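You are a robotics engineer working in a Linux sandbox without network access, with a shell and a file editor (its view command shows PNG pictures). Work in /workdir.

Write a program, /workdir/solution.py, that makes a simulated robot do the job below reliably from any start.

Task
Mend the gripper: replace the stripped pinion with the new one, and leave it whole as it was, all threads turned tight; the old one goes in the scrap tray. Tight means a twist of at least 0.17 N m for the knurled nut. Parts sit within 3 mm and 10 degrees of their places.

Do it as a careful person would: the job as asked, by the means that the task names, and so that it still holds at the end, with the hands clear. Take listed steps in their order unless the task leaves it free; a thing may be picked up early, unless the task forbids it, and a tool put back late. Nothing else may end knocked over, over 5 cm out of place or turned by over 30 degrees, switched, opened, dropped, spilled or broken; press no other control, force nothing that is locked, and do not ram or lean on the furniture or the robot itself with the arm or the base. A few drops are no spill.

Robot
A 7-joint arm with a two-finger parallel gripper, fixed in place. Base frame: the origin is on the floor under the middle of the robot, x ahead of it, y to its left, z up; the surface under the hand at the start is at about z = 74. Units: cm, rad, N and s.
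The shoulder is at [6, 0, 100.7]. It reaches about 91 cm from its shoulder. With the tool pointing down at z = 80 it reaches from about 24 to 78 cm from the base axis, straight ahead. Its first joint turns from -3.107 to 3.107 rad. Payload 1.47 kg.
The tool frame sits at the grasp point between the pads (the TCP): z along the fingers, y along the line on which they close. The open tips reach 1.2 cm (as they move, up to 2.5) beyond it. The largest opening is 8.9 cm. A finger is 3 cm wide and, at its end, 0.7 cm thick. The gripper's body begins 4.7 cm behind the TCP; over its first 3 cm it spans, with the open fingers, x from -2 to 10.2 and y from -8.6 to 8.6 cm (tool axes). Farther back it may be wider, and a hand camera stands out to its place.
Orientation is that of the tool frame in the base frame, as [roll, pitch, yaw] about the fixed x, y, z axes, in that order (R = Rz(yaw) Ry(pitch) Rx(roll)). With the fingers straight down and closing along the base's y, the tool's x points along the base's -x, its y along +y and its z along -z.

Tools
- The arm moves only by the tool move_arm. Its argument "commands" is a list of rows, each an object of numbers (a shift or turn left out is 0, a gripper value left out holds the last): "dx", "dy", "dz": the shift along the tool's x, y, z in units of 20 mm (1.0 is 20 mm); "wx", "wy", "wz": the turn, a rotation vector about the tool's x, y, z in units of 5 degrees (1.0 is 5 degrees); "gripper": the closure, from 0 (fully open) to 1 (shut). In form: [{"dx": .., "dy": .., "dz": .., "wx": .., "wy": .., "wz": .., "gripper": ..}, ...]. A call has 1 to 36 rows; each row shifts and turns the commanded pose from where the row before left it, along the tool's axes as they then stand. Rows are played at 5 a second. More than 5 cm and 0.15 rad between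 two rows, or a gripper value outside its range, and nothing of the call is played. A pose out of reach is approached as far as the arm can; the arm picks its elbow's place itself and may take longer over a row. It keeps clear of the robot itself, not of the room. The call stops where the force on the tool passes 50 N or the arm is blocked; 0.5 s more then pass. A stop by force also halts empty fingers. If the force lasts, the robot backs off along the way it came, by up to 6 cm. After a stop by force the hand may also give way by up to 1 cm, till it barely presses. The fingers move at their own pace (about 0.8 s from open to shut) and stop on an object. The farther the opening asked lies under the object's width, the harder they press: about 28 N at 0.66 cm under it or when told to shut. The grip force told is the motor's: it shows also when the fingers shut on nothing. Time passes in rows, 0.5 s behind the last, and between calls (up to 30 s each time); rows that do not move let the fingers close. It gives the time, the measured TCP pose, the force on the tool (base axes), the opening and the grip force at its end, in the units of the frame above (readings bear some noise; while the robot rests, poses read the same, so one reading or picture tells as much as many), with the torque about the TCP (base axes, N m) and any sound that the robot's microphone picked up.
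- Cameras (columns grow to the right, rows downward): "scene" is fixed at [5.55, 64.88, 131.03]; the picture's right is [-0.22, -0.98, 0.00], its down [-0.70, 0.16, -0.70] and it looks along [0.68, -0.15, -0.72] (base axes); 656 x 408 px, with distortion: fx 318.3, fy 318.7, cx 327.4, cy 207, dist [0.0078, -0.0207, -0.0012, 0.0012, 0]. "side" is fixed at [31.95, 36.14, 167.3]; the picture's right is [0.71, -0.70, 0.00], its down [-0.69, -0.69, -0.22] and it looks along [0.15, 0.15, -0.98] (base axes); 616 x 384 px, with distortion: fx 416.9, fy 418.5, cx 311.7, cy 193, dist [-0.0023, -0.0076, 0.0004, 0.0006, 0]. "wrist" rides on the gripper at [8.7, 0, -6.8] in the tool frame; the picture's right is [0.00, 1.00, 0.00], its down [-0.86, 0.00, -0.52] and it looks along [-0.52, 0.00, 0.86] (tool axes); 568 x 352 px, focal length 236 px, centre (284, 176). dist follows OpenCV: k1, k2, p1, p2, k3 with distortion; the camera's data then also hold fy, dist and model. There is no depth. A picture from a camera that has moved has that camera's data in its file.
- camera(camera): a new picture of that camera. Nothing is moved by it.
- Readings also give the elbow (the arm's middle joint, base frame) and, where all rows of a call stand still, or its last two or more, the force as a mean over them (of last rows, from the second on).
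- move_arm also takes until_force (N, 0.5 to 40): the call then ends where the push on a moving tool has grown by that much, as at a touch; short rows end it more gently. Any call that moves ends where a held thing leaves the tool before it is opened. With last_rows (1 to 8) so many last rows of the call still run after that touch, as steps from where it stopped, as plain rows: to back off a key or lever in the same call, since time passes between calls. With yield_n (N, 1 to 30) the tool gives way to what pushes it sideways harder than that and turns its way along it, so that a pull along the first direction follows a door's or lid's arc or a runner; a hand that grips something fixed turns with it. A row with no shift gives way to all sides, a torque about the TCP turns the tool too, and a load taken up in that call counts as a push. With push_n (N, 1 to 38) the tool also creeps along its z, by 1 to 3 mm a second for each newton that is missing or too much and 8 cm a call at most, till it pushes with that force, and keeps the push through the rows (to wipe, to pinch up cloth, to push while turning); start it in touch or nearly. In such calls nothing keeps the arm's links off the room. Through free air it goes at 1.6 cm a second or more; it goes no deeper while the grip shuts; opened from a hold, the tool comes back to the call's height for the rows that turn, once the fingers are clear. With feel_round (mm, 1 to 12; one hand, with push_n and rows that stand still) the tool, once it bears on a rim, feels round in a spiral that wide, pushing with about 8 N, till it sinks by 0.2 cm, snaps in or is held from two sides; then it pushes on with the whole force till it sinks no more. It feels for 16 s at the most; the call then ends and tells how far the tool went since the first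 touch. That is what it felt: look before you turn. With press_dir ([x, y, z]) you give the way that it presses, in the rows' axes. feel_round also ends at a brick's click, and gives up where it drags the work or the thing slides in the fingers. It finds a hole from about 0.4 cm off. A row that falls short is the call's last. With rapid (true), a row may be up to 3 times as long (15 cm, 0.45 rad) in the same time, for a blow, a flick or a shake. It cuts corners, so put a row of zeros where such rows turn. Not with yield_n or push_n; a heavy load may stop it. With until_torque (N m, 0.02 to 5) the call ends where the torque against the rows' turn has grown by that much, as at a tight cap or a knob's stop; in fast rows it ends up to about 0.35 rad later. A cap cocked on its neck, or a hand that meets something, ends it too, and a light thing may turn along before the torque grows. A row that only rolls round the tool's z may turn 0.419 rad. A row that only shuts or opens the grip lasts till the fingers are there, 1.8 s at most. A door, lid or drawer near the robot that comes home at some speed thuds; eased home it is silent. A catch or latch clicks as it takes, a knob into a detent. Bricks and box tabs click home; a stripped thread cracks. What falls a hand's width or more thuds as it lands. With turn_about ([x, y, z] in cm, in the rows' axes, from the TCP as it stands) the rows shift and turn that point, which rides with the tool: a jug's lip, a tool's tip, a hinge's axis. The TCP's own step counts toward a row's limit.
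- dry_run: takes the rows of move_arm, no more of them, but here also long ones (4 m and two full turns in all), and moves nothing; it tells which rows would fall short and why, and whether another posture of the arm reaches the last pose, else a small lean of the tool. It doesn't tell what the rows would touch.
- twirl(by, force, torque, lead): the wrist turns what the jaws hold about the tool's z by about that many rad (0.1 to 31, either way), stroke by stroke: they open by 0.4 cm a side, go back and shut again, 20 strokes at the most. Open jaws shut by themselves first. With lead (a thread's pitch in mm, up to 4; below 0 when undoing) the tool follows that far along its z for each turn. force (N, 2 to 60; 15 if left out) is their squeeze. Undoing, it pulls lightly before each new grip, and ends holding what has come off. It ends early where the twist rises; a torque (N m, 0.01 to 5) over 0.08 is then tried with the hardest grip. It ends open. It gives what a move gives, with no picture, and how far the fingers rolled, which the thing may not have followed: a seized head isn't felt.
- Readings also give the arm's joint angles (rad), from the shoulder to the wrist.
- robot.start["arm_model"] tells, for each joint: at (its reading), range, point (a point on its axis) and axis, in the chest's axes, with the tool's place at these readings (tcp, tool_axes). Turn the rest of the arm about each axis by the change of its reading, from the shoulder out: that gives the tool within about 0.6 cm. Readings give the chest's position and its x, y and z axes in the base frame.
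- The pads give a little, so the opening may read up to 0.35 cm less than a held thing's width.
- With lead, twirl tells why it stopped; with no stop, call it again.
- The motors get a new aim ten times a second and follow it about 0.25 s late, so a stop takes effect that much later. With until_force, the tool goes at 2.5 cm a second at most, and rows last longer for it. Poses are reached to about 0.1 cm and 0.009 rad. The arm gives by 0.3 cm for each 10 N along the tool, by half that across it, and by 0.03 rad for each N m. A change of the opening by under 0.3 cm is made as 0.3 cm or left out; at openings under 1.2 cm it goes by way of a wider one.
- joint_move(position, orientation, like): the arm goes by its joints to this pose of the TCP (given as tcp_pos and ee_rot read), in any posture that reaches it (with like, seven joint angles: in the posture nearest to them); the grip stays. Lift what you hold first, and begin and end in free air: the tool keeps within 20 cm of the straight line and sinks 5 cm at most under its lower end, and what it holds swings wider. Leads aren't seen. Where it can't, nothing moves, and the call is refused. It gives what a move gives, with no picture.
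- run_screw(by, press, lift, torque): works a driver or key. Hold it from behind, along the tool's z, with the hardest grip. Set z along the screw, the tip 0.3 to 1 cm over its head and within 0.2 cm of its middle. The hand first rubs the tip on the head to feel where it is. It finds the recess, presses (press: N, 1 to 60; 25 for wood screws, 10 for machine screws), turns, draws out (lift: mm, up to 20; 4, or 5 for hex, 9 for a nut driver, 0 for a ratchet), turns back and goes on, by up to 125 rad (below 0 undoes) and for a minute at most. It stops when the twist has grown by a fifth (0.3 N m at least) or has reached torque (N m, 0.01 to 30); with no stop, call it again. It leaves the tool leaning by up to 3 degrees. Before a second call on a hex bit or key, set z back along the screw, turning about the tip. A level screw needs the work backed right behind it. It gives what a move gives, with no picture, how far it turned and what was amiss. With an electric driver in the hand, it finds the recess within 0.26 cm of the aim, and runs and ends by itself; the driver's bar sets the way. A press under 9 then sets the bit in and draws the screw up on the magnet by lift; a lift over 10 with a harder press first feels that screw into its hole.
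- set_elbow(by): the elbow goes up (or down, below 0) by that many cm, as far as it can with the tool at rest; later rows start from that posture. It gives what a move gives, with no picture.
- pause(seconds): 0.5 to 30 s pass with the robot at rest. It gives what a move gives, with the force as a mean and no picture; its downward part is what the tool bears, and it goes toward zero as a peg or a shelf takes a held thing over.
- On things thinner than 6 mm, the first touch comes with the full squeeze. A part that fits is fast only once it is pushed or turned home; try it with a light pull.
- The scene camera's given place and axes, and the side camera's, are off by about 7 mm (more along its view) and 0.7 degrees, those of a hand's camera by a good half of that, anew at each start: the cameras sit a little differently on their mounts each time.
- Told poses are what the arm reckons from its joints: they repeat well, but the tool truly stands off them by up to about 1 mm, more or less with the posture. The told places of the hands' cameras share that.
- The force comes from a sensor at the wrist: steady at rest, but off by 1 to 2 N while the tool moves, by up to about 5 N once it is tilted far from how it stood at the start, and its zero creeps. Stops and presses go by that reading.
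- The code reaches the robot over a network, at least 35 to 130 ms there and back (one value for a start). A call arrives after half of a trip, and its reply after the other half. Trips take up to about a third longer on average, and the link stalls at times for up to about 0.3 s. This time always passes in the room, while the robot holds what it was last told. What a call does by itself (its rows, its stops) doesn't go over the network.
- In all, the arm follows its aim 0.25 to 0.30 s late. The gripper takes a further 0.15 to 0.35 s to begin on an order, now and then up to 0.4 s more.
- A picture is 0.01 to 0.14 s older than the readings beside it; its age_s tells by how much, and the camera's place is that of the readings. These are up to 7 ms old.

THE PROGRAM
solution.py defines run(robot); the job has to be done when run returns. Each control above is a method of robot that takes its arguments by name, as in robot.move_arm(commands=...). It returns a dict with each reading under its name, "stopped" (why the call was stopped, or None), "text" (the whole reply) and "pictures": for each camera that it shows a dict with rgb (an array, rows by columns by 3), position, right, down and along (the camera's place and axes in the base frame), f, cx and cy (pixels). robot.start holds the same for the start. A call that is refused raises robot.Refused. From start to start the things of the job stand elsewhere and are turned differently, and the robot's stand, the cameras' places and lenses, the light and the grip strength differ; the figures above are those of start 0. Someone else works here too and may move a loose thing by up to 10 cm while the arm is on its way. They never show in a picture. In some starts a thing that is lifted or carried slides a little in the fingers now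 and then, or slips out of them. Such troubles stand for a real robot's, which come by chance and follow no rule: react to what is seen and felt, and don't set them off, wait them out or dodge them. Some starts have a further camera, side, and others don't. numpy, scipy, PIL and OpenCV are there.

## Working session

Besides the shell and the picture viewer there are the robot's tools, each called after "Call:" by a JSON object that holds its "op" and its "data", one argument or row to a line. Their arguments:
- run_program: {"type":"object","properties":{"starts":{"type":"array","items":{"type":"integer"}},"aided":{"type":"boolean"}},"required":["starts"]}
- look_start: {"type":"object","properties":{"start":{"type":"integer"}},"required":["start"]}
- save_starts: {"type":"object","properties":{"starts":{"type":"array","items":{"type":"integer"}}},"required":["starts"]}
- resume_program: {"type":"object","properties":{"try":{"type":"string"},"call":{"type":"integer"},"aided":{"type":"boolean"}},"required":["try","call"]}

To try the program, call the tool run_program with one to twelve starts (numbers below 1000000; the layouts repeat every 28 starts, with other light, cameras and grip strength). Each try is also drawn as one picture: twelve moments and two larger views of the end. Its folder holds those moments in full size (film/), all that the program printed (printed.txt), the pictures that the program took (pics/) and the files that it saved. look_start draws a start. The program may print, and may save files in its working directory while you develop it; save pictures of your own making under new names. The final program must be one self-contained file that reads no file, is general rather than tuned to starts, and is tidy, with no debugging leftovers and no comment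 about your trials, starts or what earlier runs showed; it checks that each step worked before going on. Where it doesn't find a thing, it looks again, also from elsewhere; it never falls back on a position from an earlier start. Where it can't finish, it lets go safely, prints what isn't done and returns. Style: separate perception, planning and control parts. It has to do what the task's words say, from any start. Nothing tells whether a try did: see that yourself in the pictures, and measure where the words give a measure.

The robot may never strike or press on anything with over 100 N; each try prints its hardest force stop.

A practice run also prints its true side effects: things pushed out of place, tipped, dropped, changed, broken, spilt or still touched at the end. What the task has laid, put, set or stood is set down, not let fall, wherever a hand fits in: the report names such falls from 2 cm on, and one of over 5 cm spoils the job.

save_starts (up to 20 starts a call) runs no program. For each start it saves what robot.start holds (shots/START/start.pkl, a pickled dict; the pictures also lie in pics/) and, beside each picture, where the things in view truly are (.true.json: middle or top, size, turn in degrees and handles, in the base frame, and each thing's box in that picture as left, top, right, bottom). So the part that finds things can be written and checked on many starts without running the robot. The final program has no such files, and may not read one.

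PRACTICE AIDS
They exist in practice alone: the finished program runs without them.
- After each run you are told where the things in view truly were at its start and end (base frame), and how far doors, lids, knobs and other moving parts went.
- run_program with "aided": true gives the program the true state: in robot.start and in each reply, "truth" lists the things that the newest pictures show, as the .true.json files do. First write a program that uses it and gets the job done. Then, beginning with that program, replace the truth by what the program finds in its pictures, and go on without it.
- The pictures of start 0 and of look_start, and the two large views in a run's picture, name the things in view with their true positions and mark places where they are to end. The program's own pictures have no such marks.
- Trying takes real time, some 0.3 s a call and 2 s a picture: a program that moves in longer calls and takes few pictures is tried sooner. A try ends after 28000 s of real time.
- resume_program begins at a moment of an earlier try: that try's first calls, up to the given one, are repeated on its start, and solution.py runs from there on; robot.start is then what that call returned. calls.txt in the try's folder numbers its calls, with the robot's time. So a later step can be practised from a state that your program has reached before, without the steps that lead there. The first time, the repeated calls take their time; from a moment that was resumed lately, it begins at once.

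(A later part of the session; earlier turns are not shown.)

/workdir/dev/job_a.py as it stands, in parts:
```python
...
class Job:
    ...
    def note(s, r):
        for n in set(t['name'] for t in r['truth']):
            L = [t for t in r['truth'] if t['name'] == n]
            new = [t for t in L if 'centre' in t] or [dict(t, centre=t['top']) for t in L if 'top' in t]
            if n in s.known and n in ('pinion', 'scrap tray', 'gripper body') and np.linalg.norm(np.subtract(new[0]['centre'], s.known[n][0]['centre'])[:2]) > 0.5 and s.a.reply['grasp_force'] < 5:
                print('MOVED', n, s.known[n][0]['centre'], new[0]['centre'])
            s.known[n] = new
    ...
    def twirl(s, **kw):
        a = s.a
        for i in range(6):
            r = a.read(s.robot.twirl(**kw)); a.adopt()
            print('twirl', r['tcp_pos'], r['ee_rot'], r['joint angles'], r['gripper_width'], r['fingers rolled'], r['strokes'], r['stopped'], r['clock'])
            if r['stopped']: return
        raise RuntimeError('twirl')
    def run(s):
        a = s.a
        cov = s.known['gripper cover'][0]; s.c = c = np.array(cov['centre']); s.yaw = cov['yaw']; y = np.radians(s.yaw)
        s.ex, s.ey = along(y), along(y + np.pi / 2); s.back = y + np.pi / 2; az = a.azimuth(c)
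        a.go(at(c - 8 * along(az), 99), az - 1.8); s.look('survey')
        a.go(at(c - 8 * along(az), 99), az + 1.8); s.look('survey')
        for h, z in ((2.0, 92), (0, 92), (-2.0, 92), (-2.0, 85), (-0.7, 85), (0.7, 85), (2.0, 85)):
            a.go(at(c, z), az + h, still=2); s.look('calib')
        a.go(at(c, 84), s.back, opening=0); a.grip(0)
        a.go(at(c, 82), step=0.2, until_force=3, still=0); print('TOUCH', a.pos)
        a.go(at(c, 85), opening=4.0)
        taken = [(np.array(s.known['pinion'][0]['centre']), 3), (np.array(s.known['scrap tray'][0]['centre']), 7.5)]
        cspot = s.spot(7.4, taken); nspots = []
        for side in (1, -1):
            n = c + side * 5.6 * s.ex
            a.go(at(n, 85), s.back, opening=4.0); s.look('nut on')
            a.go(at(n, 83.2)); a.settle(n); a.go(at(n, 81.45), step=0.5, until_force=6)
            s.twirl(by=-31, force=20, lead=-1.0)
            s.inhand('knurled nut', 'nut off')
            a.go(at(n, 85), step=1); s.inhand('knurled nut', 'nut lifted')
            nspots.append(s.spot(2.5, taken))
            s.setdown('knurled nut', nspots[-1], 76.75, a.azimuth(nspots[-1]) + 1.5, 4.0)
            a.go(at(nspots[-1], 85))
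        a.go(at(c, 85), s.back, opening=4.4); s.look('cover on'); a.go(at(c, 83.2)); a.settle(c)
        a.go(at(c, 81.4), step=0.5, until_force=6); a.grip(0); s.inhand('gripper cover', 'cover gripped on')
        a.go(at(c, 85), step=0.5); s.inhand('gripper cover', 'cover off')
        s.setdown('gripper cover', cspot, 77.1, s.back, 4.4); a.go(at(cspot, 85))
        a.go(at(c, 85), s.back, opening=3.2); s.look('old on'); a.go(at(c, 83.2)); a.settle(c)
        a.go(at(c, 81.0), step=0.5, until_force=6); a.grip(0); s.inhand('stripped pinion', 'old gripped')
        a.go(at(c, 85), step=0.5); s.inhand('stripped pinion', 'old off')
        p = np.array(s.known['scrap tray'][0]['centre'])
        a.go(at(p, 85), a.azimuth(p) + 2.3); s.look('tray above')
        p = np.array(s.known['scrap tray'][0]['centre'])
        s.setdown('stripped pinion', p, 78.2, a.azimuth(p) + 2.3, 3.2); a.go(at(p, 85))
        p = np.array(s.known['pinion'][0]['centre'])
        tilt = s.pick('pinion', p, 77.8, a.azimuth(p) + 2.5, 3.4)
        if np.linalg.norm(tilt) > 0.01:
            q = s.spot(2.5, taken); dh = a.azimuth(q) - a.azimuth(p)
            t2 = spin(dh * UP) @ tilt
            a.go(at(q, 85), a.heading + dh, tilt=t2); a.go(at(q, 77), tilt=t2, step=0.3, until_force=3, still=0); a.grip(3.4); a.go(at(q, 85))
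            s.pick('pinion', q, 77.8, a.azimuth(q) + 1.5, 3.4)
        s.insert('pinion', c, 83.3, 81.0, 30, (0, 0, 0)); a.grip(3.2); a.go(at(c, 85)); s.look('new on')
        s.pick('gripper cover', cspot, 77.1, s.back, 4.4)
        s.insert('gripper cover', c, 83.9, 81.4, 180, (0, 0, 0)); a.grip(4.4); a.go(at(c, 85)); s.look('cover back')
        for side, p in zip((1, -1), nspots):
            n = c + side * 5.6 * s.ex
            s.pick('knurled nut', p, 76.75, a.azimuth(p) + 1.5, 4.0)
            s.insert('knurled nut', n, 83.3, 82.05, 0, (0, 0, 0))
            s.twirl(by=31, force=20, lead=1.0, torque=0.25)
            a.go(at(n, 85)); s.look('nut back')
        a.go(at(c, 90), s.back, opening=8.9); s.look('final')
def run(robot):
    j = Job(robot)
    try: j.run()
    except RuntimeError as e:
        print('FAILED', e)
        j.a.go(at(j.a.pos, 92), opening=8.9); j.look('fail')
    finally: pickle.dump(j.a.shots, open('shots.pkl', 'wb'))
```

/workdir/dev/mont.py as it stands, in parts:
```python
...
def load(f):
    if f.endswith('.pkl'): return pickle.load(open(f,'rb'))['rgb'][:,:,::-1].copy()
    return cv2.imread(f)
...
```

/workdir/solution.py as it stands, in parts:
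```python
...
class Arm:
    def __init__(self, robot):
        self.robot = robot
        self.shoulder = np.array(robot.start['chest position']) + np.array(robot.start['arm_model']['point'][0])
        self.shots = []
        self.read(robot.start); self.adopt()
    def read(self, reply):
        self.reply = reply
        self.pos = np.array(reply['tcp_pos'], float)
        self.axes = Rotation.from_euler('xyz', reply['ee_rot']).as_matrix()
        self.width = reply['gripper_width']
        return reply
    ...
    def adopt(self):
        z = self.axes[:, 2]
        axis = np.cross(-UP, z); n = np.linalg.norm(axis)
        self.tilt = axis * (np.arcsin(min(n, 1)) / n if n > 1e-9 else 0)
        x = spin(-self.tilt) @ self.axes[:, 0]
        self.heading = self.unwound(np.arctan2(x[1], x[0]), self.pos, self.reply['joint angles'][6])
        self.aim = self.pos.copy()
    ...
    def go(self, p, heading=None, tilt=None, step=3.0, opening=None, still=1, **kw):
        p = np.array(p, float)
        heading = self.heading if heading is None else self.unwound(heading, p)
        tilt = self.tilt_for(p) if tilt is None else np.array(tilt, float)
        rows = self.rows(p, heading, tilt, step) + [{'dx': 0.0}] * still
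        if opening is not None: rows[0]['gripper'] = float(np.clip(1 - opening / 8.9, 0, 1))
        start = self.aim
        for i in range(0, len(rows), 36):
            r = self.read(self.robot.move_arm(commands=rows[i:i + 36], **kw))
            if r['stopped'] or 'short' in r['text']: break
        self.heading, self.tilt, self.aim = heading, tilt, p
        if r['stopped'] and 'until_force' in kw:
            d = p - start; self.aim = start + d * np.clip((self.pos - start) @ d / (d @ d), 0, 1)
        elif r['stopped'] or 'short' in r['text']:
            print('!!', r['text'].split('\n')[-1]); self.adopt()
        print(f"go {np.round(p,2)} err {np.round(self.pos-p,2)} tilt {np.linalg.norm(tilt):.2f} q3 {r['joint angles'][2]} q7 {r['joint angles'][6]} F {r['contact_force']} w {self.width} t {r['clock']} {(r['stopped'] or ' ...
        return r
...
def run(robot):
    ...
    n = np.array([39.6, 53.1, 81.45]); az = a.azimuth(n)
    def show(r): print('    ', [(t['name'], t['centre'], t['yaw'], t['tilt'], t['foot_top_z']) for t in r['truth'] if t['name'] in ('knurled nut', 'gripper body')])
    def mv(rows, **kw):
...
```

```bash
cd /workdir && cat > dev/ctl_b.py <<'E'
import pickle
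import numpy as np, cv2
from scipy.spatial.transform import Rotation

UP = np.array([0.0, 0.0, 1.0])
def wrap(a, period=2 * np.pi): return (a + period / 2) % period - period / 2
def along(a): return np.array([np.cos(a), np.sin(a), 0.0])
def spin(v): return Rotation.from_rotvec(v).as_matrix()
def tool_axes(heading, tilt=(0, 0, 0)):
    c, s = np.cos(heading), np.sin(heading)
    return spin(tilt) @ np.array([[c, s, 0], [s, -c, 0], [0, 0, -1.0]])
def at(p, z): return np.array([p[0], p[1], z], float)
def closure(opening): return float(np.clip(1 - opening / 8.9, 0, 1))
def row(R0, p0, R1, p1):
    v = [*(R0.T @ (p1 - p0) / 2), *(Rotation.from_matrix(R0.T @ R1).as_rotvec(degrees=True) / 5)]
    return dict(zip(('dx', 'dy', 'dz', 'wx', 'wy', 'wz'), map(float, v)))

class Arm:
    def __init__(self, robot):
        self.robot = robot
        self.shoulder = np.array(robot.start['chest position']) + np.array(robot.start['arm_model']['point'][0])
        self.shots = []
        self.read(robot.start); self.adopt()
    def read(self, reply):
        self.reply = reply
        self.pos = np.array(reply['tcp_pos'], float)
        self.axes = Rotation.from_euler('xyz', reply['ee_rot']).as_matrix()
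        self.width = reply['gripper_width']
        return reply
    def azimuth(self, p): return np.arctan2(p[1] - self.shoulder[1], p[0] - self.shoulder[0])
    def adopt(self):
        z = self.axes[:, 2]
        axis = np.cross(-UP, z); n = np.linalg.norm(axis)
        self.tilt = axis * (np.arcsin(min(n, 1)) / n if n > 1e-9 else 0)
        x = spin(-self.tilt) @ self.axes[:, 0]
        self.heading = self.unwound(np.arctan2(x[1], x[0]), self.pos, self.reply['joint angles'][6])
        self.aim = self.pos.copy()
    def unwound(self, heading, p, roll=0.0):
        az = self.azimuth(p)
        return az - roll - wrap(az - roll - heading)
    def stretch(self, p, tilt):
        z = spin(tilt) @ -UP
        w = p - 24.68 * z - self.shoulder
        side = w - (w @ z) * z
        return np.linalg.norm(w - 7.6 * side / np.linalg.norm(side))
    def tilt_for(self, p, limit=63.8):
        axis = np.cross(-UP, along(self.azimuth(p)))
        for a in np.arange(0, 0.9, 0.02):
            if self.stretch(p, a * axis) <= limit: break
        return a * axis
    def rows(self, p, heading, tilt, step):
        turn = abs(heading - self.heading) + np.linalg.norm(tilt - self.tilt)
        n = int(np.ceil(max(np.linalg.norm(p - self.aim) / step, turn / 0.14, 1)))
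        way = [(tool_axes(self.heading + (heading - self.heading) * t, self.tilt + (tilt - self.tilt) * t), self.aim + (p - self.aim) * t) for t in np.linspace(0, 1, n + 1)]
        return [row(*a, *b) for a, b in zip(way, way[1:])]
    def roll_rows(self, heading):
        n = int(np.ceil(abs(heading - self.heading) / 0.4))
        return [{'wz': float(np.degrees(self.heading - heading) / n / 5)} for _ in range(n)]
    def go(self, p, heading=None, tilt=None, step=3.0, opening=None, still=1, **kw):
        p = np.array(p, float)
        heading = self.heading if heading is None else self.unwound(heading, p)
        tilt = self.tilt_for(p) if tilt is None else np.array(tilt, float)
        rows = []
        if abs(heading - self.heading) > 0.3 and np.linalg.norm(p - self.aim) < 8 and np.linalg.norm(self.tilt) < 1e-6:
            rows = self.roll_rows(heading); self.heading = heading
        rows += self.rows(p, heading, tilt, step) + [{'dx': 0.0}] * still
        if opening is not None: rows[0]['gripper'] = closure(opening)
        start = self.aim
        for i in range(0, len(rows), 36):
            r = self.read(self.robot.move_arm(commands=rows[i:i + 36], **kw))
            if r['stopped'] or 'short' in r['text']: break
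        self.heading, self.tilt, self.aim = heading, tilt, p
        if r['stopped'] and 'until_force' in kw:
            d = p - start; self.aim = start + d * np.clip((self.pos - start) @ d / (d @ d), 0, 1)
        elif r['stopped'] or 'short' in r['text']:
            print('!!', r['text']); self.adopt()
        eo = Rotation.from_matrix(self.axes @ tool_axes(self.heading, self.tilt).T).as_rotvec()
        print(f"go {np.round(p,2)} err {np.round(self.pos-p,2)} {eo.round(3)} tilt {np.linalg.norm(tilt):.2f} q3 {r['joint angles'][2]} q7 {r['joint angles'][6]} F {r['contact_force']} w {self.width} t {r['clock']} {(r['stopped'] or '')[:70]}", [(k, r[k]) for k in r if 'sound' in k or 'hear' in k])
        return r
    def settle(self, p):
        R = tool_axes(self.heading, self.tilt)
        for _ in range(3):
            e = (p - self.pos) * [1, 1, 0]
            turn = Rotation.from_matrix(R @ self.axes.T).as_rotvec()
            if np.linalg.norm(e) < 0.04 and np.linalg.norm(turn) < 0.005: break
            R1 = spin(turn) @ R
            rows = [row(R, 0 * UP, R1, 0.4 * UP + e), row(R1, 0 * UP, R1, -0.4 * UP), {'dx': 0.0}, {'dx': 0.0}]
            self.read(self.robot.move_arm(commands=rows))
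            print('  settle', np.round(e, 2), turn.round(3), '->', np.round(p - self.pos, 2), Rotation.from_matrix(R @ self.axes.T).as_rotvec().round(3))
        self.aim = at(p, self.aim[2])
    def grip(self, opening):
        r = self.read(self.robot.move_arm(commands=[{'gripper': closure(opening)}]))
        print('grip', opening, self.width, r['grasp_force'], r['contact_force'])
    def look(self, tag):
        r = self.robot.camera(camera='wrist')
        pic = dict(r['pictures']['wrist'], tcp=self.pos.copy(), R=self.axes.copy(), truth=r.get('truth'), width=self.width, tag=tag, q=self.reply['joint angles'])
        self.shots.append(pic)
        return r
E
cat > dev/job_b.py <<'E'
class Lost(Exception): pass
class Job:
    def __init__(s, robot):
        s.robot = robot; s.a = Arm(robot); s.known = {}; s.note(robot.start); s.held = None
    def note(s, r):
        for n in set(t['name'] for t in r['truth']):
            L = [t for t in r['truth'] if t['name'] == n]
            new = [t for t in L if 'centre' in t] or [dict(t, centre=t['top']) for t in L if 'top' in t]
            if n in s.known and n != getattr(s, 'held', None):
                for t in new:
                    if len(new) <= len(s.known[n]) and min(np.linalg.norm(np.subtract(t['centre'], o['centre'])[:2]) for o in s.known[n]) > 0.8:
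                        print('MOVED', n, [o['centre'] for o in s.known[n]], t['centre'], t.get('yaw'), t.get('tilt'), 'hand', s.a.pos, s.a.reply['clock'])
            if n == 'knurled nut' and len(new) == 1 and len(s.known.get(n, [])) == 2:
                new = new + [max(s.known[n], key=lambda o: np.linalg.norm(np.subtract(o['centre'], new[0]['centre'])))]
            s.known[n] = new
    def look(s, tag):
        r = s.a.look(tag); s.note(r); return r
    def nearest(s, name, p):
        return min(s.known[name], key=lambda t: np.linalg.norm(np.subtract(t['centre'], p)[:2]))
    def inhand(s, name, tag):
        s.held = name; s.look(tag); a = s.a
        t = s.nearest(name, a.pos); rel = a.axes.T @ (np.array(t['centre']) - a.pos)
        print('   INHAND', tag, rel.round(2), 'yaw', round(wrap(t['yaw'] - np.degrees(a.heading), 360), 1), 'tilt', t['tilt'], 'w', a.width, t['centre'], a.reply['clock'])
        if a.width < 1.0 or np.linalg.norm(rel) > 4:
            a.read(s.robot.pause(seconds=2)); print('    ', a.reply['text'])
            a.go(at(a.pos, 88), opening=8.9); s.look('lost'); s.note(s.robot.camera(camera='scene'))
            print('LOST', name, tag, s.known[name]); s.held = None; raise Lost(name)
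        return t
    def freemap(s):
        g = np.arange(-30, 30.1, 0.5); X, Y = np.meshgrid(s.c[0] + g, s.c[1] + g)
        P = np.dstack([X, Y, 74 + 0 * X]); seen = np.zeros(X.shape, bool); bad = seen.copy()
        for pic in s.a.shots[:6]:
            im = cv2.GaussianBlur(pic['rgb'].astype(np.float32), (0, 0), 0.7) + 2
            ch = np.log(im[..., [0, 2]] / im[..., 1:2]); gr = (ch[..., 0] < -0.1) & (ch[..., 1] < 0) & (im[..., 1] > 50)
            m = np.median(ch[:220][gr[:220]], 0); ok = np.linalg.norm(ch - m, axis=2) < 0.1
            ok = cv2.erode(ok.astype(np.uint8), np.ones((3, 3)))
            d = P - pic['position']; z = d @ pic['along']
            u = pic['cx'] + pic['f'] * (d @ pic['right']) / z; v = pic['cy'] + pic['f'] * (d @ pic['down']) / z
            ins = (z > 1) & (u > 0) & (u < 567) & (v > 0) & (v < 215)
            val = cv2.remap(ok, u.astype(np.float32), v.astype(np.float32), cv2.INTER_NEAREST) > 0
            seen |= ins & val; bad |= ins & ~val
        free = seen & ~bad
        s.clear = cv2.distanceTransform(np.pad(free, 1).astype(np.uint8), cv2.DIST_L2, 5)[1:-1, 1:-1] * 0.5; s.P = P
        cv2.imwrite('free.png', (s.clear * 25).clip(0, 255).astype(np.uint8))
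    def spot(s, radius, taken):
        P = s.P; cl = s.clear.copy()
        for q, rr in taken: cl = np.minimum(cl, np.linalg.norm((P - q)[..., :2], axis=2) - rr)
        r = np.linalg.norm((P - s.a.shoulder)[..., :2], axis=2)
        cost = np.linalg.norm((P - s.c)[..., :2], axis=2) + 20 * np.maximum(radius + 1.5 - cl, 0) + 1000 * ((r < 36) | (r > 68))
        i = np.unravel_index(cost.argmin(), cost.shape); p = P[i]
        print('spot', p, cl[i], cost[i]); taken.append((p, radius)); return p
    def setdown(s, name, p, z, heading, opening):
        a = s.a
        a.go(at(p, 85), heading); s.inhand(name, name + ' carried')
        a.go(at(p, z + 1.5)); a.go(at(p, z - 0.6), step=0.2, until_force=3, still=0)
        s.inhand(name, name + ' down')
        a.grip(opening); a.go(at(p, 83)); s.look(name + ' parked'); s.held = None
        a.go(at(p, 85))
    def pick(s, name, p, z, psi, opening):
        a = s.a
        for i in range(4):
            t = s.nearest(name, p); p = np.array(t['centre'])
            if t['tilt'] > 10 or p[2] > 76.2: raise RuntimeError('not upright on table %s' % t)
            heading = a.azimuth(p) + psi if psi is not None else a.azimuth(p) + wrap(np.radians(t['yaw'] + 90) - a.azimuth(p), np.pi)
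            a.go(at(a.pos, max(85, a.pos[2]))); a.go(at(p, 85), heading, opening=opening); s.look(name + ' above')
            if np.linalg.norm(np.subtract(s.nearest(name, p)['centre'], p)[:2]) > 0.5: continue
            tilt = a.tilt_for(at(p, z + 2))
            a.go(at(p, 81), tilt=tilt); s.look(name + ' near')
            if np.linalg.norm(np.subtract(s.nearest(name, p)['centre'], p)[:2]) > 0.5: continue
            q = p - 1.8 * tool_axes(a.heading, tilt)[:, 2] * [1, 1, 0]
            a.go(at(q, z + 2), tilt=tilt); a.settle(q)
            a.go(at(q, z), step=0.5, until_force=6, tilt=tilt); a.grip(0)
            if a.width > 1: break
            s.look('missed')
        s.inhand(name, name + ' gripped')
        a.go(at(q, z + 2), step=1, tilt=tilt); s.inhand(name, name + ' lifted')
        a.go(at(q, 85))
        return tilt
    def insert(s, name, side, z0, z1, period):
        a = s.a; tilt = (0, 0, 0)
        a.go(at(s.c + side * 5.6 * s.ex, 85), s.back, tilt=tilt); t = s.inhand(name, name + ' over'); s.body()
        p = s.c + side * 5.6 * s.ex
        d = np.radians(wrap(s.yaw - t['yaw'], period)) if period else 0
        off = spin(d * UP) @ (np.array(t['centre']) - a.pos) * [1, 1, 0]
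        a.go(at(p - off, z0), a.heading + d, tilt=tilt, step=1); a.settle(p - off); t = s.inhand(name, name + ' aligned')
        a.go(at(p - off, z1 - 0.5), step=0.2, until_force=4, still=0, tilt=tilt); t = s.inhand(name, name + ' pushed')
        if a.pos[2] > z1 + 0.3:
            print('STUCK', name, a.pos[2] - z1)
            r = a.read(s.robot.move_arm(commands=[{'dx': 0.0}] * 10, push_n=6, feel_round=3)); print(r['text']); a.adopt()
            s.inhand(name, name + ' felt')
            if a.pos[2] > z1 + 0.3 and period == 30:
                r = a.read(s.robot.move_arm(commands=[{'wz': 0.3}] * 5 + [{'wz': -0.3}] * 10 + [{'wz': 0.3}] * 5, push_n=4)); print(r['text']); a.adopt()
                s.inhand(name, name + ' twisted')
            if a.pos[2] > z1 + 0.3: raise RuntimeError('stuck')
    def body(s):
        b = s.known['gripper body'][0]; y = np.radians(b['yaw']); s.yaw = b['yaw']
        s.ex, s.ey = along(y), along(y + np.pi / 2); s.back = y + np.pi / 2
        s.c = np.array(b['centre']) + 2.13 * s.ey
    def mv(s, rows, **kw):
        r = s.a.read(s.robot.move_arm(commands=rows, **kw))
        print('mv', len(rows), r['tcp_pos'], r['joint angles'][6], 'F', r['contact_force'], r['torque'], r['gripper_width'], r['clock'], r['stopped']); return r
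    def undo(s, n):
        a = s.a; az = a.azimuth(n); w = float(np.degrees(0.4) / 5)
        a.go(at(n, 83.2), az - 2.0, opening=3.4); a.settle(n); a.go(at(n, 81.45), step=0.5, until_force=6)
        for k in range(14):
            s.mv([{'gripper': 1.0}] + ([{'wz': -w / 4}] * 4 + [{'wz': -w}] * 9 if k == 0 else [{'wz': -w}] * 10)); a.heading += 4.0
            if k >= 9:
                z = a.aim[2]
                if not a.go(at(n, z + 0.5), step=0.2, until_force=4, tilt=(0, 0, 0))['stopped']: print('OFF after', k + 1); return
                a.go(at(n, z))
            dz = 0.064 if k < 9 else 0
            s.mv([{'gripper': closure(3.4)}] + [{'wz': w}] * 10 + [{'dz': -dz / 2}]); a.heading -= 4.0; a.aim = a.aim + dz * UP
        raise RuntimeError('nut stays')
    def tighten(s, n):
        a = s.a; az = a.azimuth(n); w = float(np.degrees(0.4) / 5)
        a.grip(3.4); a.go(at(n, 83.2), tilt=(0, 0, 0)); s.look('nut set'); a.go(at(n, 83.2), az + 2.0); a.settle(n); a.go(at(n, 82.0), step=0.5, until_force=6)
        for k in range(8):
            r = s.mv([{'gripper': 1.0}] + [{'wz': w}] * 10, until_torque=0.08); a.heading -= 4.0
            print('    nut', s.nearest_in(r))
            if r['stopped']: a.adopt(); break
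            s.mv([{'gripper': closure(3.4)}] + [{'wz': -w}] * 10 + [{'dz': 0.032}]); a.heading += 4.0; a.aim = a.aim - 0.064 * UP
        for i in range(4):
            r = a.read(s.robot.twirl(by=20, force=20, lead=1.0, torque=0.25)); a.adopt()
            print('twirl', r['tcp_pos'], r['ee_rot'], r['joint angles'], r['gripper_width'], r['fingers rolled'], r['strokes'], r['stopped'], r['clock'])
            if r['stopped']: return
        raise RuntimeError('twirl')
    def nearest_in(s, r):
        L = [t for t in r['truth'] if t['name'] == 'knurled nut']
        return L and min(L, key=lambda t: np.linalg.norm(np.subtract(t['centre'], s.a.pos)))
    def retry(s, first, again):
        for i in range(3):
            try: return (again if i else first)()
            except Lost: pass
        raise RuntimeError('lost thrice')
    def run(s):
        a = s.a
        if 'gripper cover' not in s.known: s.note(s.robot.camera(camera='scene'))
        c = s.c = np.array(s.known['gripper cover'][0]['centre']); az = a.azimuth(c)
        a.go(at(a.pos, max(a.pos[2], 103)))
        for h in (-2.0, 0, 2.0):
            a.go(at(c - 6 * along(az), 103), az + h); s.look('survey')
        for h, z in ((2.0, 92), (0, 92), (-2.0, 92), (-2.0, 85), (-0.7, 85), (0.7, 85), (2.0, 85)):
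            a.go(at(c, z), az + h, still=2); s.look('calib')
        s.body(); s.freemap(); c = s.c
        a.go(at(c, 84), s.back, opening=0); a.grip(0)
        a.go(at(c, 82), step=0.2, until_force=3, still=0); print('TOUCH', a.pos, a.reply['contact_force'])
        a.go(at(c, 85), opening=4.0)
        taken = []
        cspot = s.spot(7.0, taken); nspots = []
        N = 'knurled nut'; C = 'gripper cover'; O = 'stripped pinion'
        for side in (1, -1):
            n = s.c + side * 5.6 * s.ex
            a.go(at(n, 85), s.back, opening=4.0); s.look('nut on'); s.body(); n = s.c + side * 5.6 * s.ex
            s.undo(n); q = s.spot(2.5, taken); nspots.append(q)
            try:
                s.inhand(N, 'nut off'); a.go(at(n, 85), step=1); s.inhand(N, 'nut lifted')
                s.setdown(N, q, 76.75, a.azimuth(q) + 1.5, 4.0)
            except Lost: nspots[-1] = np.array(s.nearest(N, a.pos)['centre'])
        a.go(at(s.c, 85), s.back, opening=4.4); s.look('cover on'); s.body(); c = s.c; a.go(at(c, 83.2)); a.settle(c)
        a.go(at(c, 81.4), step=0.5, until_force=6); a.grip(0); s.inhand(C, 'cover gripped on')
        try:
            a.go(at(c, 85), step=0.5); s.inhand(C, 'cover off')
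            s.setdown(C, cspot, 77.1, s.back, 4.4)
        except Lost: pass
        a.go(at(c, 85), s.back, opening=3.2); s.look('old on'); a.go(at(c, 83.2)); a.settle(c)
        a.go(at(c, 81.0), step=0.5, until_force=6); a.grip(0); s.inhand(O, 'old gripped')
        try:
            a.go(at(c, 85), step=0.5); s.inhand(O, 'old off')
            p = np.array(s.known['scrap tray'][0]['centre']); p = p - 1.5 * along(a.azimuth(p))
            a.go(at(p, 85), a.azimuth(p) + 2.3); s.look('tray above')
            p = np.array(s.known['scrap tray'][0]['centre']); p = p - 1.5 * along(a.azimuth(p))
            s.setdown(O, p, 78.2, a.azimuth(p) + 2.3, 3.2)
        except Lost: pass
        def new():
            p = np.array(s.known['pinion'][0]['centre'])
            tilt = s.pick('pinion', p, 77.8, 2.3, 3.4)
            if np.linalg.norm(tilt) > 0.01:
                p = a.pos; q = s.spot(2.5, taken); dh = a.azimuth(q) - a.azimuth(p); t2 = spin(dh * UP) @ tilt
                a.go(at(q, 85), a.heading + dh, tilt=t2); s.inhand('pinion', 'pinion leaned'); a.go(at(q, 77), tilt=t2, step=0.3, until_force=3, still=0); a.grip(3.4); a.go(at(q, 85)); s.look('pinion again')
                s.pick('pinion', q, 77.8, 1.5, 3.4)
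            s.insert('pinion', 0, 83.3, 81.0, 30); a.grip(3.2); a.go(at(s.c, 85), s.back); s.look('new on'); s.held = None
        s.retry(new, new)
        def cover():
            s.pick(C, cspot, 77.1, None, 4.4)
            s.insert(C, 0, 83.9, 81.4, 180); a.grip(4.4); a.go(at(s.c, 85)); s.look('cover back'); s.held = None
        s.retry(cover, cover)
        for side, p in zip((1, -1), nspots):
            def nut():
                s.pick(N, p, 76.75, 1.5, 4.0); s.insert(N, side, 83.3, 82.05, 0)
            s.retry(nut, nut)
            n = s.c + side * 5.6 * s.ex
            s.tighten(n)
            a.go(at(n, 85), tilt=(0, 0, 0)); s.look('nut back'); s.held = None
        a.go(at(s.c, 90), s.back, opening=8.9); s.look('final'); print('DONE')
def run(robot):
    j = Job(robot)
    try: j.run()
    except Exception as e:
        import traceback; print('FAILED', traceback.format_exc())
        j.a.go(at(j.a.pos, 92), opening=8.9); j.look('fail')
    finally: pickle.dump(j.a.shots, open('shots.pkl', 'wb'))
E
cat dev/ctl_b.py dev/job_b.py > solution.py; python3 -c "import ast;ast.parse(open('solution.py').read())"; python3 - <<'E'
import json,glob,numpy as np
# body centre vs. cover centre
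L=[]
for i in range(28):
    T={}
    for f in glob.glob(f'/workdir/shots/{i}/pics/*.true.json'):
        d=json.load(open(f)); d=d if isinstance(d,list) else d.get('things',d)
        for t in d:
            if 'centre' in t: T[t['name']]=t
    if 'gripper cover' in T:
        y=np.radians(T['gripper cover']['yaw']); ey=np.array([-np.sin(y),np.cos(y)])
        L.append((np.array(T['gripper cover']['centre'][:2])-T['gripper body']['centre'][:2])@ey)
    else: print('no cover',i)
print(np.mean(L),np.std(L))
E
```

```text
2.0946077314100937 0.03700641656697144
```

```bash
cd /workdir && sed -i 's/2.13 \* s.ey/2.095 * s.ey/' dev/job_b.py && cat dev/ctl_b.py dev/job_b.py > solution.py
```

```text
(no output)
```

Call:
{"op": "run_program", "data": {
  "starts": [1,3,4,5,6,7,8,9,10,11,12,27],
  "aided": true
}}

```text
start 1: the program ran to its end; ended at 563 s after 295 calls; force stops 0; side effects: none; picture: runs/013_start1/film.png
truly, at the start (base frame, cm): gripper body middle [29.4, 60.5, 77.0], turned -20.0 degrees; pinion middle [54.2, 31.3, 75.5], turned -119.0 degrees; gripper cover middle [30.2, 62.5, 79.2], turned -20.0 degrees; knurled nut middle [24.9, 64.4, 79.4], turned -20.0 degrees; knurled nut middle [35.4, 60.5, 79.4], turned -20.0 degrees; stripped pinion middle [30.2, 62.5, 78.7], turned -20.0 degrees; scrap tray top [53.5, 52.7, 74.4], turned -154.0 degrees
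truly, at the end (base frame, cm): gripper body middle [29.4, 60.5, 77.0], turned -20.0 degrees; pinion middle [30.1, 62.4, 78.7], turned 130.0 degrees; gripper cover middle [30.1, 62.4, 79.2], turned -20.0 degrees; knurled nut middle [24.9, 64.4, 79.4], turned -39.0 degrees; knurled nut middle [35.4, 60.5, 79.4], turned -30.0 degrees; stripped pinion middle [52.5, 51.7, 75.9], turned 89.0 degrees; scrap tray top [53.5, 52.7, 74.4], turned -154.0 degrees; yellow plug middle [18.0, 78.6, 74.6], turned -45.0 degrees; yellow air line middle [8.7, 73.0, 74.3]; scrap tray middle [53.5, 52.7, 75.4], turned -154.0 degrees; yellow plug middle [14.2, 82.4, 74.6], turned -45.0 degrees; blue plug middle [9.9, 86.0, 74.6], turned -45.0 degrees; blue air line middle [0.5, 80.4, 74.3]; gripper leaflet middle [67.6, 71.6, 87.3], turned -57.0 degrees; blue plug middle [6.1, 89.8, 74.6], turned -45.0 degrees; black plug middle [3.1, 94.5, 74.6], turned -45.0 degrees
'tilt': 0, 'foot_top_z': [79.2, 80.7]}
mv 12 [24.86, 64.4, 81.89] -1.74 F [-0.5, -0.3, -0.1] [0.04, -0.08, 0.0] 3.34 487.9 None
mv 11 [24.97, 64.33, 81.81] 1.974 F [1.8, -1.2, 0.0] [0.04, -0.11, 0.01] 2.36 491.9 None
    nut {'name': 'knurled nut', 'centre': [24.9, 64.4, 79.9], 'size': [2.4, 2.4, 1.5], 'yaw': 24.0, 'tilt': 0, 'foot_top_z': [79.1, 80.6]}
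mv 12 [24.88, 64.38, 81.84] -1.738 F [-0.5, -0.3, -0.4] [0.04, -0.09, 0.01] 3.34 495.5 None
mv 11 [24.94, 64.34, 81.75] 1.972 F [2.1, -0.5, -0.4] [0.03, -0.07, -0.01] 2.32 498.9 None
    nut {'name': 'knurled nut', 'centre': [24.9, 64.4, 79.8], 'size': [2.4, 2.4, 1.5], 'yaw': 154.0, 'tilt': 0, 'foot_top_z': [79.0, 80.5]}
mv 12 [24.82, 64.39, 81.79] -1.737 F [-0.4, 0.0, -0.5] [-0.01, -0.07, 0.0] 3.38 502.6 None
mv 11 [24.97, 64.33, 81.7] 1.972 F [2.0, -0.7, -0.2] [0.06, -0.1, 0.03] 2.39 506.6 None
    nut {'name': 'knurled nut', 'centre': [24.9, 64.4, 79.7], 'size': [2.4, 2.4, 1.5], 'yaw': -75.0, 'tilt': 0, 'foot_top_z': [79.0, 80.5]}
mv 12 [24.87, 64.38, 81.66] -1.738 F [-0.5, -0.1, -0.5] [0.01, -0.08, 0.0] 3.34 510.0 None
mv 11 [24.95, 64.35, 81.58] 1.974 F [2.5, -1.1, 0.0] [0.06, -0.09, 0.03] 2.36 514.5 None
    nut {'name': 'knurled nut', 'centre': [24.9, 64.4, 79.7], 'size': [2.4, 2.4, 1.5], 'yaw': 56.0, 'tilt': 0, 'foot_top_z': [78.9, 80.4]}
mv 12 [24.87, 64.38, 81.61] -1.735 F [-0.5, -0.1, -0.2] [0.03, -0.08, 0.01] 3.34 518.0 None
mv 11 [24.93, 64.34, 81.57] 1.972 F [1.7, -0.2, -0.3] [0.07, -0.11, 0.02] 2.32 521.8 None
    nut {'name': 'knurled nut', 'centre': [24.9, 64.4, 79.6], 'size': [2.4, 2.4, 1.5], 'yaw': -174.0, 'tilt': 0, 'foot_top_z': [78.9, 80.4]}
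mv 12 [24.89, 64.46, 81.57] -1.74 F [-0.6, 0.0, -0.3] [0.0, -0.1, -0.01] 3.46 525.2 None
mv 11 [24.96, 64.33, 81.5] 1.967 F [1.7, -0.8, -0.3] [0.03, -0.1, 0.02] 2.39 529.4 None
    nut {'name': 'knurled nut', 'centre': [24.9, 64.4, 79.5], 'size': [2.4, 2.4, 1.5], 'yaw': -43.0, 'tilt': 0, 'foot_top_z': [78.8, 80.3]}
mv 12 [24.82, 64.38, 81.52] -1.74 F [-0.5, -0.4, -0.1] [0.04, -0.08, 0.01] 3.34 532.8 None
twirl [24.93, 64.37, 81.38] [3.141, -0.007, 1.108] [1.114, 0.878, 0.271, 1.215, -0.236, 1.073, 0.293] 3.53 6.231 4 the twist at the wrist rose to the torque asked for 560.1
go [24.85 64.38 85.  ] err [-0.04  0.02  0.  ] [ 0.003 -0.001  0.   ] tilt 0.00 q3 0.278 q7 0.288 F [-0.4, 0.1, -0.3] w 3.53 t 561.3  []
go [30.12 62.47 90.  ] err [-0.01  0.03  0.03] [ 0.001 -0.002  0.001] tilt 0.00 q3 0.297 q7 0.084 F [-0.6, 0.1, -0.2] w 8.85 t 562.7  []
DONE

start 3: the program ran to its end; ended at 563 s after 293 calls; force stops 0; side effects: none; picture: runs/013_start3/film.png
truly, at the start (base frame, cm): gripper body middle [40.4, 53.5, 77.0], turned -91.0 degrees; pinion middle [50.7, 34.3, 75.5], turned -67.0 degrees; gripper cover middle [42.5, 53.5, 79.2], turned -91.0 degrees; knurled nut middle [42.6, 59.1, 79.4], turned -91.0 degrees; knurled nut middle [42.4, 47.9, 79.4], turned -91.0 degrees; stripped pinion middle [42.5, 53.5, 78.7], turned -91.0 degrees; scrap tray top [42.1, 25.7, 74.4], turned -122.0 degrees; yellow air line middle [5.1, 69.5, 74.3]; scrap tray middle [42.1, 25.7, 75.4], turned -122.0 degrees; yellow plug middle [14.5, 75.0, 74.6], turned -45.0 degrees
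truly, at the end (base frame, cm): gripper body middle [40.4, 53.5, 77.0], turned -91.0 degrees; pinion middle [42.5, 53.5, 78.7], turned 119.0 degrees; gripper cover middle [42.5, 53.5, 79.2], turned -91.0 degrees; knurled nut middle [42.6, 59.1, 79.4], turned -161.0 degrees; knurled nut middle [42.4, 47.9, 79.4], turned -158.0 degrees; stripped pinion middle [40.8, 24.8, 75.9], turned 78.0 degrees; scrap tray top [42.1, 25.7, 74.4], turned -122.0 degrees; gripper leaflet middle [60.6, 70.6, 87.3], turned -49.0 degrees; scrap tray middle [42.1, 25.7, 75.4], turned -122.0 degrees; yellow plug middle [14.5, 75.0, 74.6], turned -45.0 degrees; yellow plug middle [10.7, 78.9, 74.6], turned -45.0 degrees; yellow air line middle [5.1, 69.5, 74.3]; coil spring middle [72.1, 22.3, 76.7], turned -45.0 degrees
1.5], 'yaw': 128.0, 'tilt': 0, 'foot_top_z': [79.2, 80.7]}
mv 12 [42.61, 59.0, 81.96] -1.82 F [0.1, -0.3, 0.5] [0.05, -0.02, 0.0] 3.37 489.1 None
mv 11 [42.64, 58.98, 81.87] 1.939 F [1.4, -1.8, 0.5] [0.07, 0.03, -0.02] 2.31 492.7 None
    nut {'name': 'knurled nut', 'centre': [42.6, 59.1, 79.9], 'size': [2.4, 2.4, 1.5], 'yaw': -101.0, 'tilt': 0, 'foot_top_z': [79.1, 80.6]}
mv 12 [42.51, 59.09, 81.83] -1.817 F [0.0, -0.5, 0.4] [0.07, -0.02, 0.01] 3.43 496.1 None
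mv 11 [42.63, 59.01, 81.79] 1.943 F [0.9, -2.8, 0.7] [0.07, 0.02, -0.01] 2.41 500.3 None
    nut {'name': 'knurled nut', 'centre': [42.6, 59.1, 79.8], 'size': [2.4, 2.4, 1.5], 'yaw': 30.0, 'tilt': 0, 'foot_top_z': [79.0, 80.5]}
mv 12 [42.49, 59.06, 81.81] -1.817 F [-0.2, -0.3, 0.6] [0.05, -0.03, 0.0] 3.37 503.7 None
mv 11 [42.63, 59.01, 81.75] 1.939 F [0.2, -2.1, 0.5] [0.12, -0.06, -0.02] 2.38 507.8 None
    nut {'name': 'knurled nut', 'centre': [42.6, 59.1, 79.7], 'size': [2.4, 2.4, 1.5], 'yaw': 161.0, 'tilt': 0, 'foot_top_z': [79.0, 80.5]}
mv 12 [42.57, 59.05, 81.77] -1.815 F [-0.1, -0.6, 0.3] [0.09, -0.03, 0.01] 3.37 511.2 None
mv 11 [42.6, 59.08, 81.7] 1.939 F [-0.4, -0.5, 0.3] [0.07, 0.0, 0.03] 2.31 514.4 None
    nut {'name': 'knurled nut', 'centre': [42.6, 59.1, 79.7], 'size': [2.4, 2.4, 1.5], 'yaw': -68.0, 'tilt': 0, 'foot_top_z': [78.9, 80.4]}
mv 12 [42.52, 59.03, 81.69] -1.813 F [0.2, -0.5, 0.6] [0.08, 0.02, 0.01] 3.43 517.8 None
mv 11 [42.59, 59.05, 81.62] 1.948 F [1.3, -2.7, 0.5] [0.08, 0.03, -0.01] 2.41 521.9 None
    nut {'name': 'knurled nut', 'centre': [42.6, 59.1, 79.6], 'size': [2.4, 2.4, 1.5], 'yaw': 62.0, 'tilt': 0, 'foot_top_z': [78.9, 80.4]}
mv 12 [42.45, 59.08, 81.64] -1.817 F [-0.2, -0.2, 0.4] [0.03, -0.03, 0.01] 3.37 525.3 None
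mv 11 [42.62, 59.03, 81.54] 1.943 F [1.6, -2.1, 0.6] [0.08, 0.02, -0.02] 2.31 529.5 None
    nut {'name': 'knurled nut', 'centre': [42.6, 59.1, 79.5], 'size': [2.4, 2.4, 1.5], 'yaw': -165.0, 'tilt': 0, 'foot_top_z': [78.8, 80.3]}
mv 12 [42.53, 59.08, 81.53] -1.813 F [0.1, -0.6, 0.4] [0.09, 0.0, 0.01] 3.43 532.9 None
twirl [42.59, 59.07, 81.43] [3.139, 0.01, 0.953] [0.92, 1.011, 0.19, 0.958, -0.173, 1.197, 0.134] 3.56 5.812 4 the twist at the wrist rose to the torque asked for 560.0
go [42.59 59.06 85.  ] err [-0.02 -0.04 -0.01] [-0.004  0.001 -0.   ] tilt 0.00 q3 0.192 q7 0.133 F [0.1, -0.6, 0.4] w 3.56 t 561.2  []
go [42.49 53.46 90.  ] err [ 0.03 -0.05  0.02] [0.002 0.003 0.003] tilt 0.00 q3 0.037 q7 0.997 F [0.0, -0.5, 0.6] w 8.88 t 563.2  []
DONE

start 4: the program ran to its end; ended at 570 s after 297 calls; force stops 0; side effects: none; picture: runs/013_start4/film.png
truly, at the start (base frame, cm): gripper body middle [47.8, 14.9, 77.0], turned -75.0 degrees; pinion middle [73.3, 5.1, 75.5], turned 47.0 degrees; gripper cover middle [49.8, 15.4, 79.2], turned -75.0 degrees; knurled nut middle [48.4, 20.8, 79.4], turned -75.0 degrees; knurled nut middle [51.3, 10.0, 79.4], turned -75.0 degrees; stripped pinion middle [49.8, 15.4, 78.7], turned -75.0 degrees; scrap tray top [60.0, -6.8, 74.4], turned -112.0 degrees; scrap tray middle [60.0, -6.8, 75.4], turned -112.0 degrees; yellow air line middle [47.7, 50.5, 74.3]
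truly, at the end (base frame, cm): gripper body middle [47.7, 14.8, 77.0], turned -75.0 degrees; pinion middle [49.7, 15.4, 78.7], turned -75.0 degrees; gripper cover middle [49.7, 15.4, 79.2], turned -75.0 degrees; knurled nut middle [48.2, 20.8, 79.4], turned -91.0 degrees; knurled nut middle [51.2, 10.0, 79.4], turned -82.0 degrees; stripped pinion middle [58.6, -6.7, 75.9], turned 35.0 degrees; scrap tray top [60.0, -6.8, 74.4], turned -112.0 degrees; scrap tray middle [60.0, -6.8, 75.4], turned -112.0 degrees; yellow plug middle [58.3, 47.8, 74.6], turned -90.0 degrees; yellow air line middle [47.7, 50.5, 74.3]; yellow plug middle [58.3, 53.2, 74.6], turned -90.0 degrees; gripper leaflet middle [91.1, 2.7, 87.3], turned -90.0 degrees
.0, 'tilt': 0, 'foot_top_z': [79.2, 80.7]}
mv 12 [48.29, 20.8, 81.94] -1.993 F [-0.1, -0.1, 0.3] [0.02, -0.03, -0.01] 3.44 494.3 None
mv 11 [48.26, 20.84, 81.87] 1.85 F [-1.7, 2.2, 0.1] [0.05, -0.04, 0.0] 2.41 498.2 None
    nut {'name': 'knurled nut', 'centre': [48.3, 20.8, 79.9], 'size': [2.4, 2.4, 1.5], 'yaw': -32.0, 'tilt': 0, 'foot_top_z': [79.1, 80.6]}
mv 12 [48.31, 20.79, 81.82] -2.011 F [-0.3, -0.1, -0.3] [0.02, -0.04, -0.01] 3.37 501.6 None
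mv 11 [48.27, 20.87, 81.73] 1.862 F [-2.4, 3.1, -0.1] [0.01, -0.11, 0.01] 2.37 505.9 None
    nut {'name': 'knurled nut', 'centre': [48.3, 20.8, 79.8], 'size': [2.4, 2.4, 1.5], 'yaw': 99.0, 'tilt': 0, 'foot_top_z': [79.0, 80.5]}
mv 12 [48.28, 20.81, 81.75] -1.997 F [-0.4, 0.0, -0.1] [0.01, -0.06, -0.01] 3.37 509.3 None
mv 11 [48.28, 20.84, 81.68] 1.855 F [-2.2, 2.7, 0.2] [0.01, -0.09, 0.02] 2.33 513.5 None
    nut {'name': 'knurled nut', 'centre': [48.3, 20.8, 79.7], 'size': [2.4, 2.4, 1.5], 'yaw': -131.0, 'tilt': 0, 'foot_top_z': [79.0, 80.5]}
mv 12 [48.36, 20.79, 81.7] -2.004 F [-0.4, 0.0, -0.3] [0.0, -0.07, -0.01] 3.44 517.0 None
mv 11 [48.27, 20.9, 81.63] 1.862 F [-2.2, 2.9, -0.4] [0.04, -0.07, 0.0] 2.41 521.2 None
    nut {'name': 'knurled nut', 'centre': [48.3, 20.8, 79.7], 'size': [2.4, 2.4, 1.5], 'yaw': 0.0, 'tilt': 0, 'foot_top_z': [78.9, 80.4]}
mv 12 [48.29, 20.78, 81.64] -1.993 F [0.2, -0.3, 0.2] [0.05, 0.02, -0.01] 3.37 524.6 None
mv 11 [48.27, 20.86, 81.57] 1.845 F [-1.7, 3.1, -0.1] [0.06, -0.03, -0.01] 2.37 528.9 None
    nut {'name': 'knurled nut', 'centre': [48.3, 20.8, 79.6], 'size': [2.4, 2.4, 1.5], 'yaw': 131.0, 'tilt': 0, 'foot_top_z': [78.9, 80.4]}
mv 12 [48.31, 20.74, 81.57] -2.002 F [0.1, -0.1, 0.2] [0.03, 0.01, 0.0] 3.44 532.2 None
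mv 11 [48.26, 20.9, 81.51] 1.859 F [-2.2, 2.5, -0.3] [0.02, -0.03, 0.01] 2.37 536.3 None
    nut {'name': 'knurled nut', 'centre': [48.3, 20.8, 79.5], 'size': [2.4, 2.4, 1.5], 'yaw': -99.0, 'tilt': 0, 'foot_top_z': [78.8, 80.3]}
mv 12 [48.3, 20.8, 81.53] -1.997 F [-0.1, -0.4, -0.2] [0.06, -0.02, -0.01] 3.44 539.9 None
twirl [48.22, 20.86, 81.39] [3.14, -0.005, 0.225] [0.75, 0.246, -0.293, 2.231, 0.11, 0.672, 0.155] 3.63 5.882 4 the twist at the wrist rose to the torque asked for 567.6
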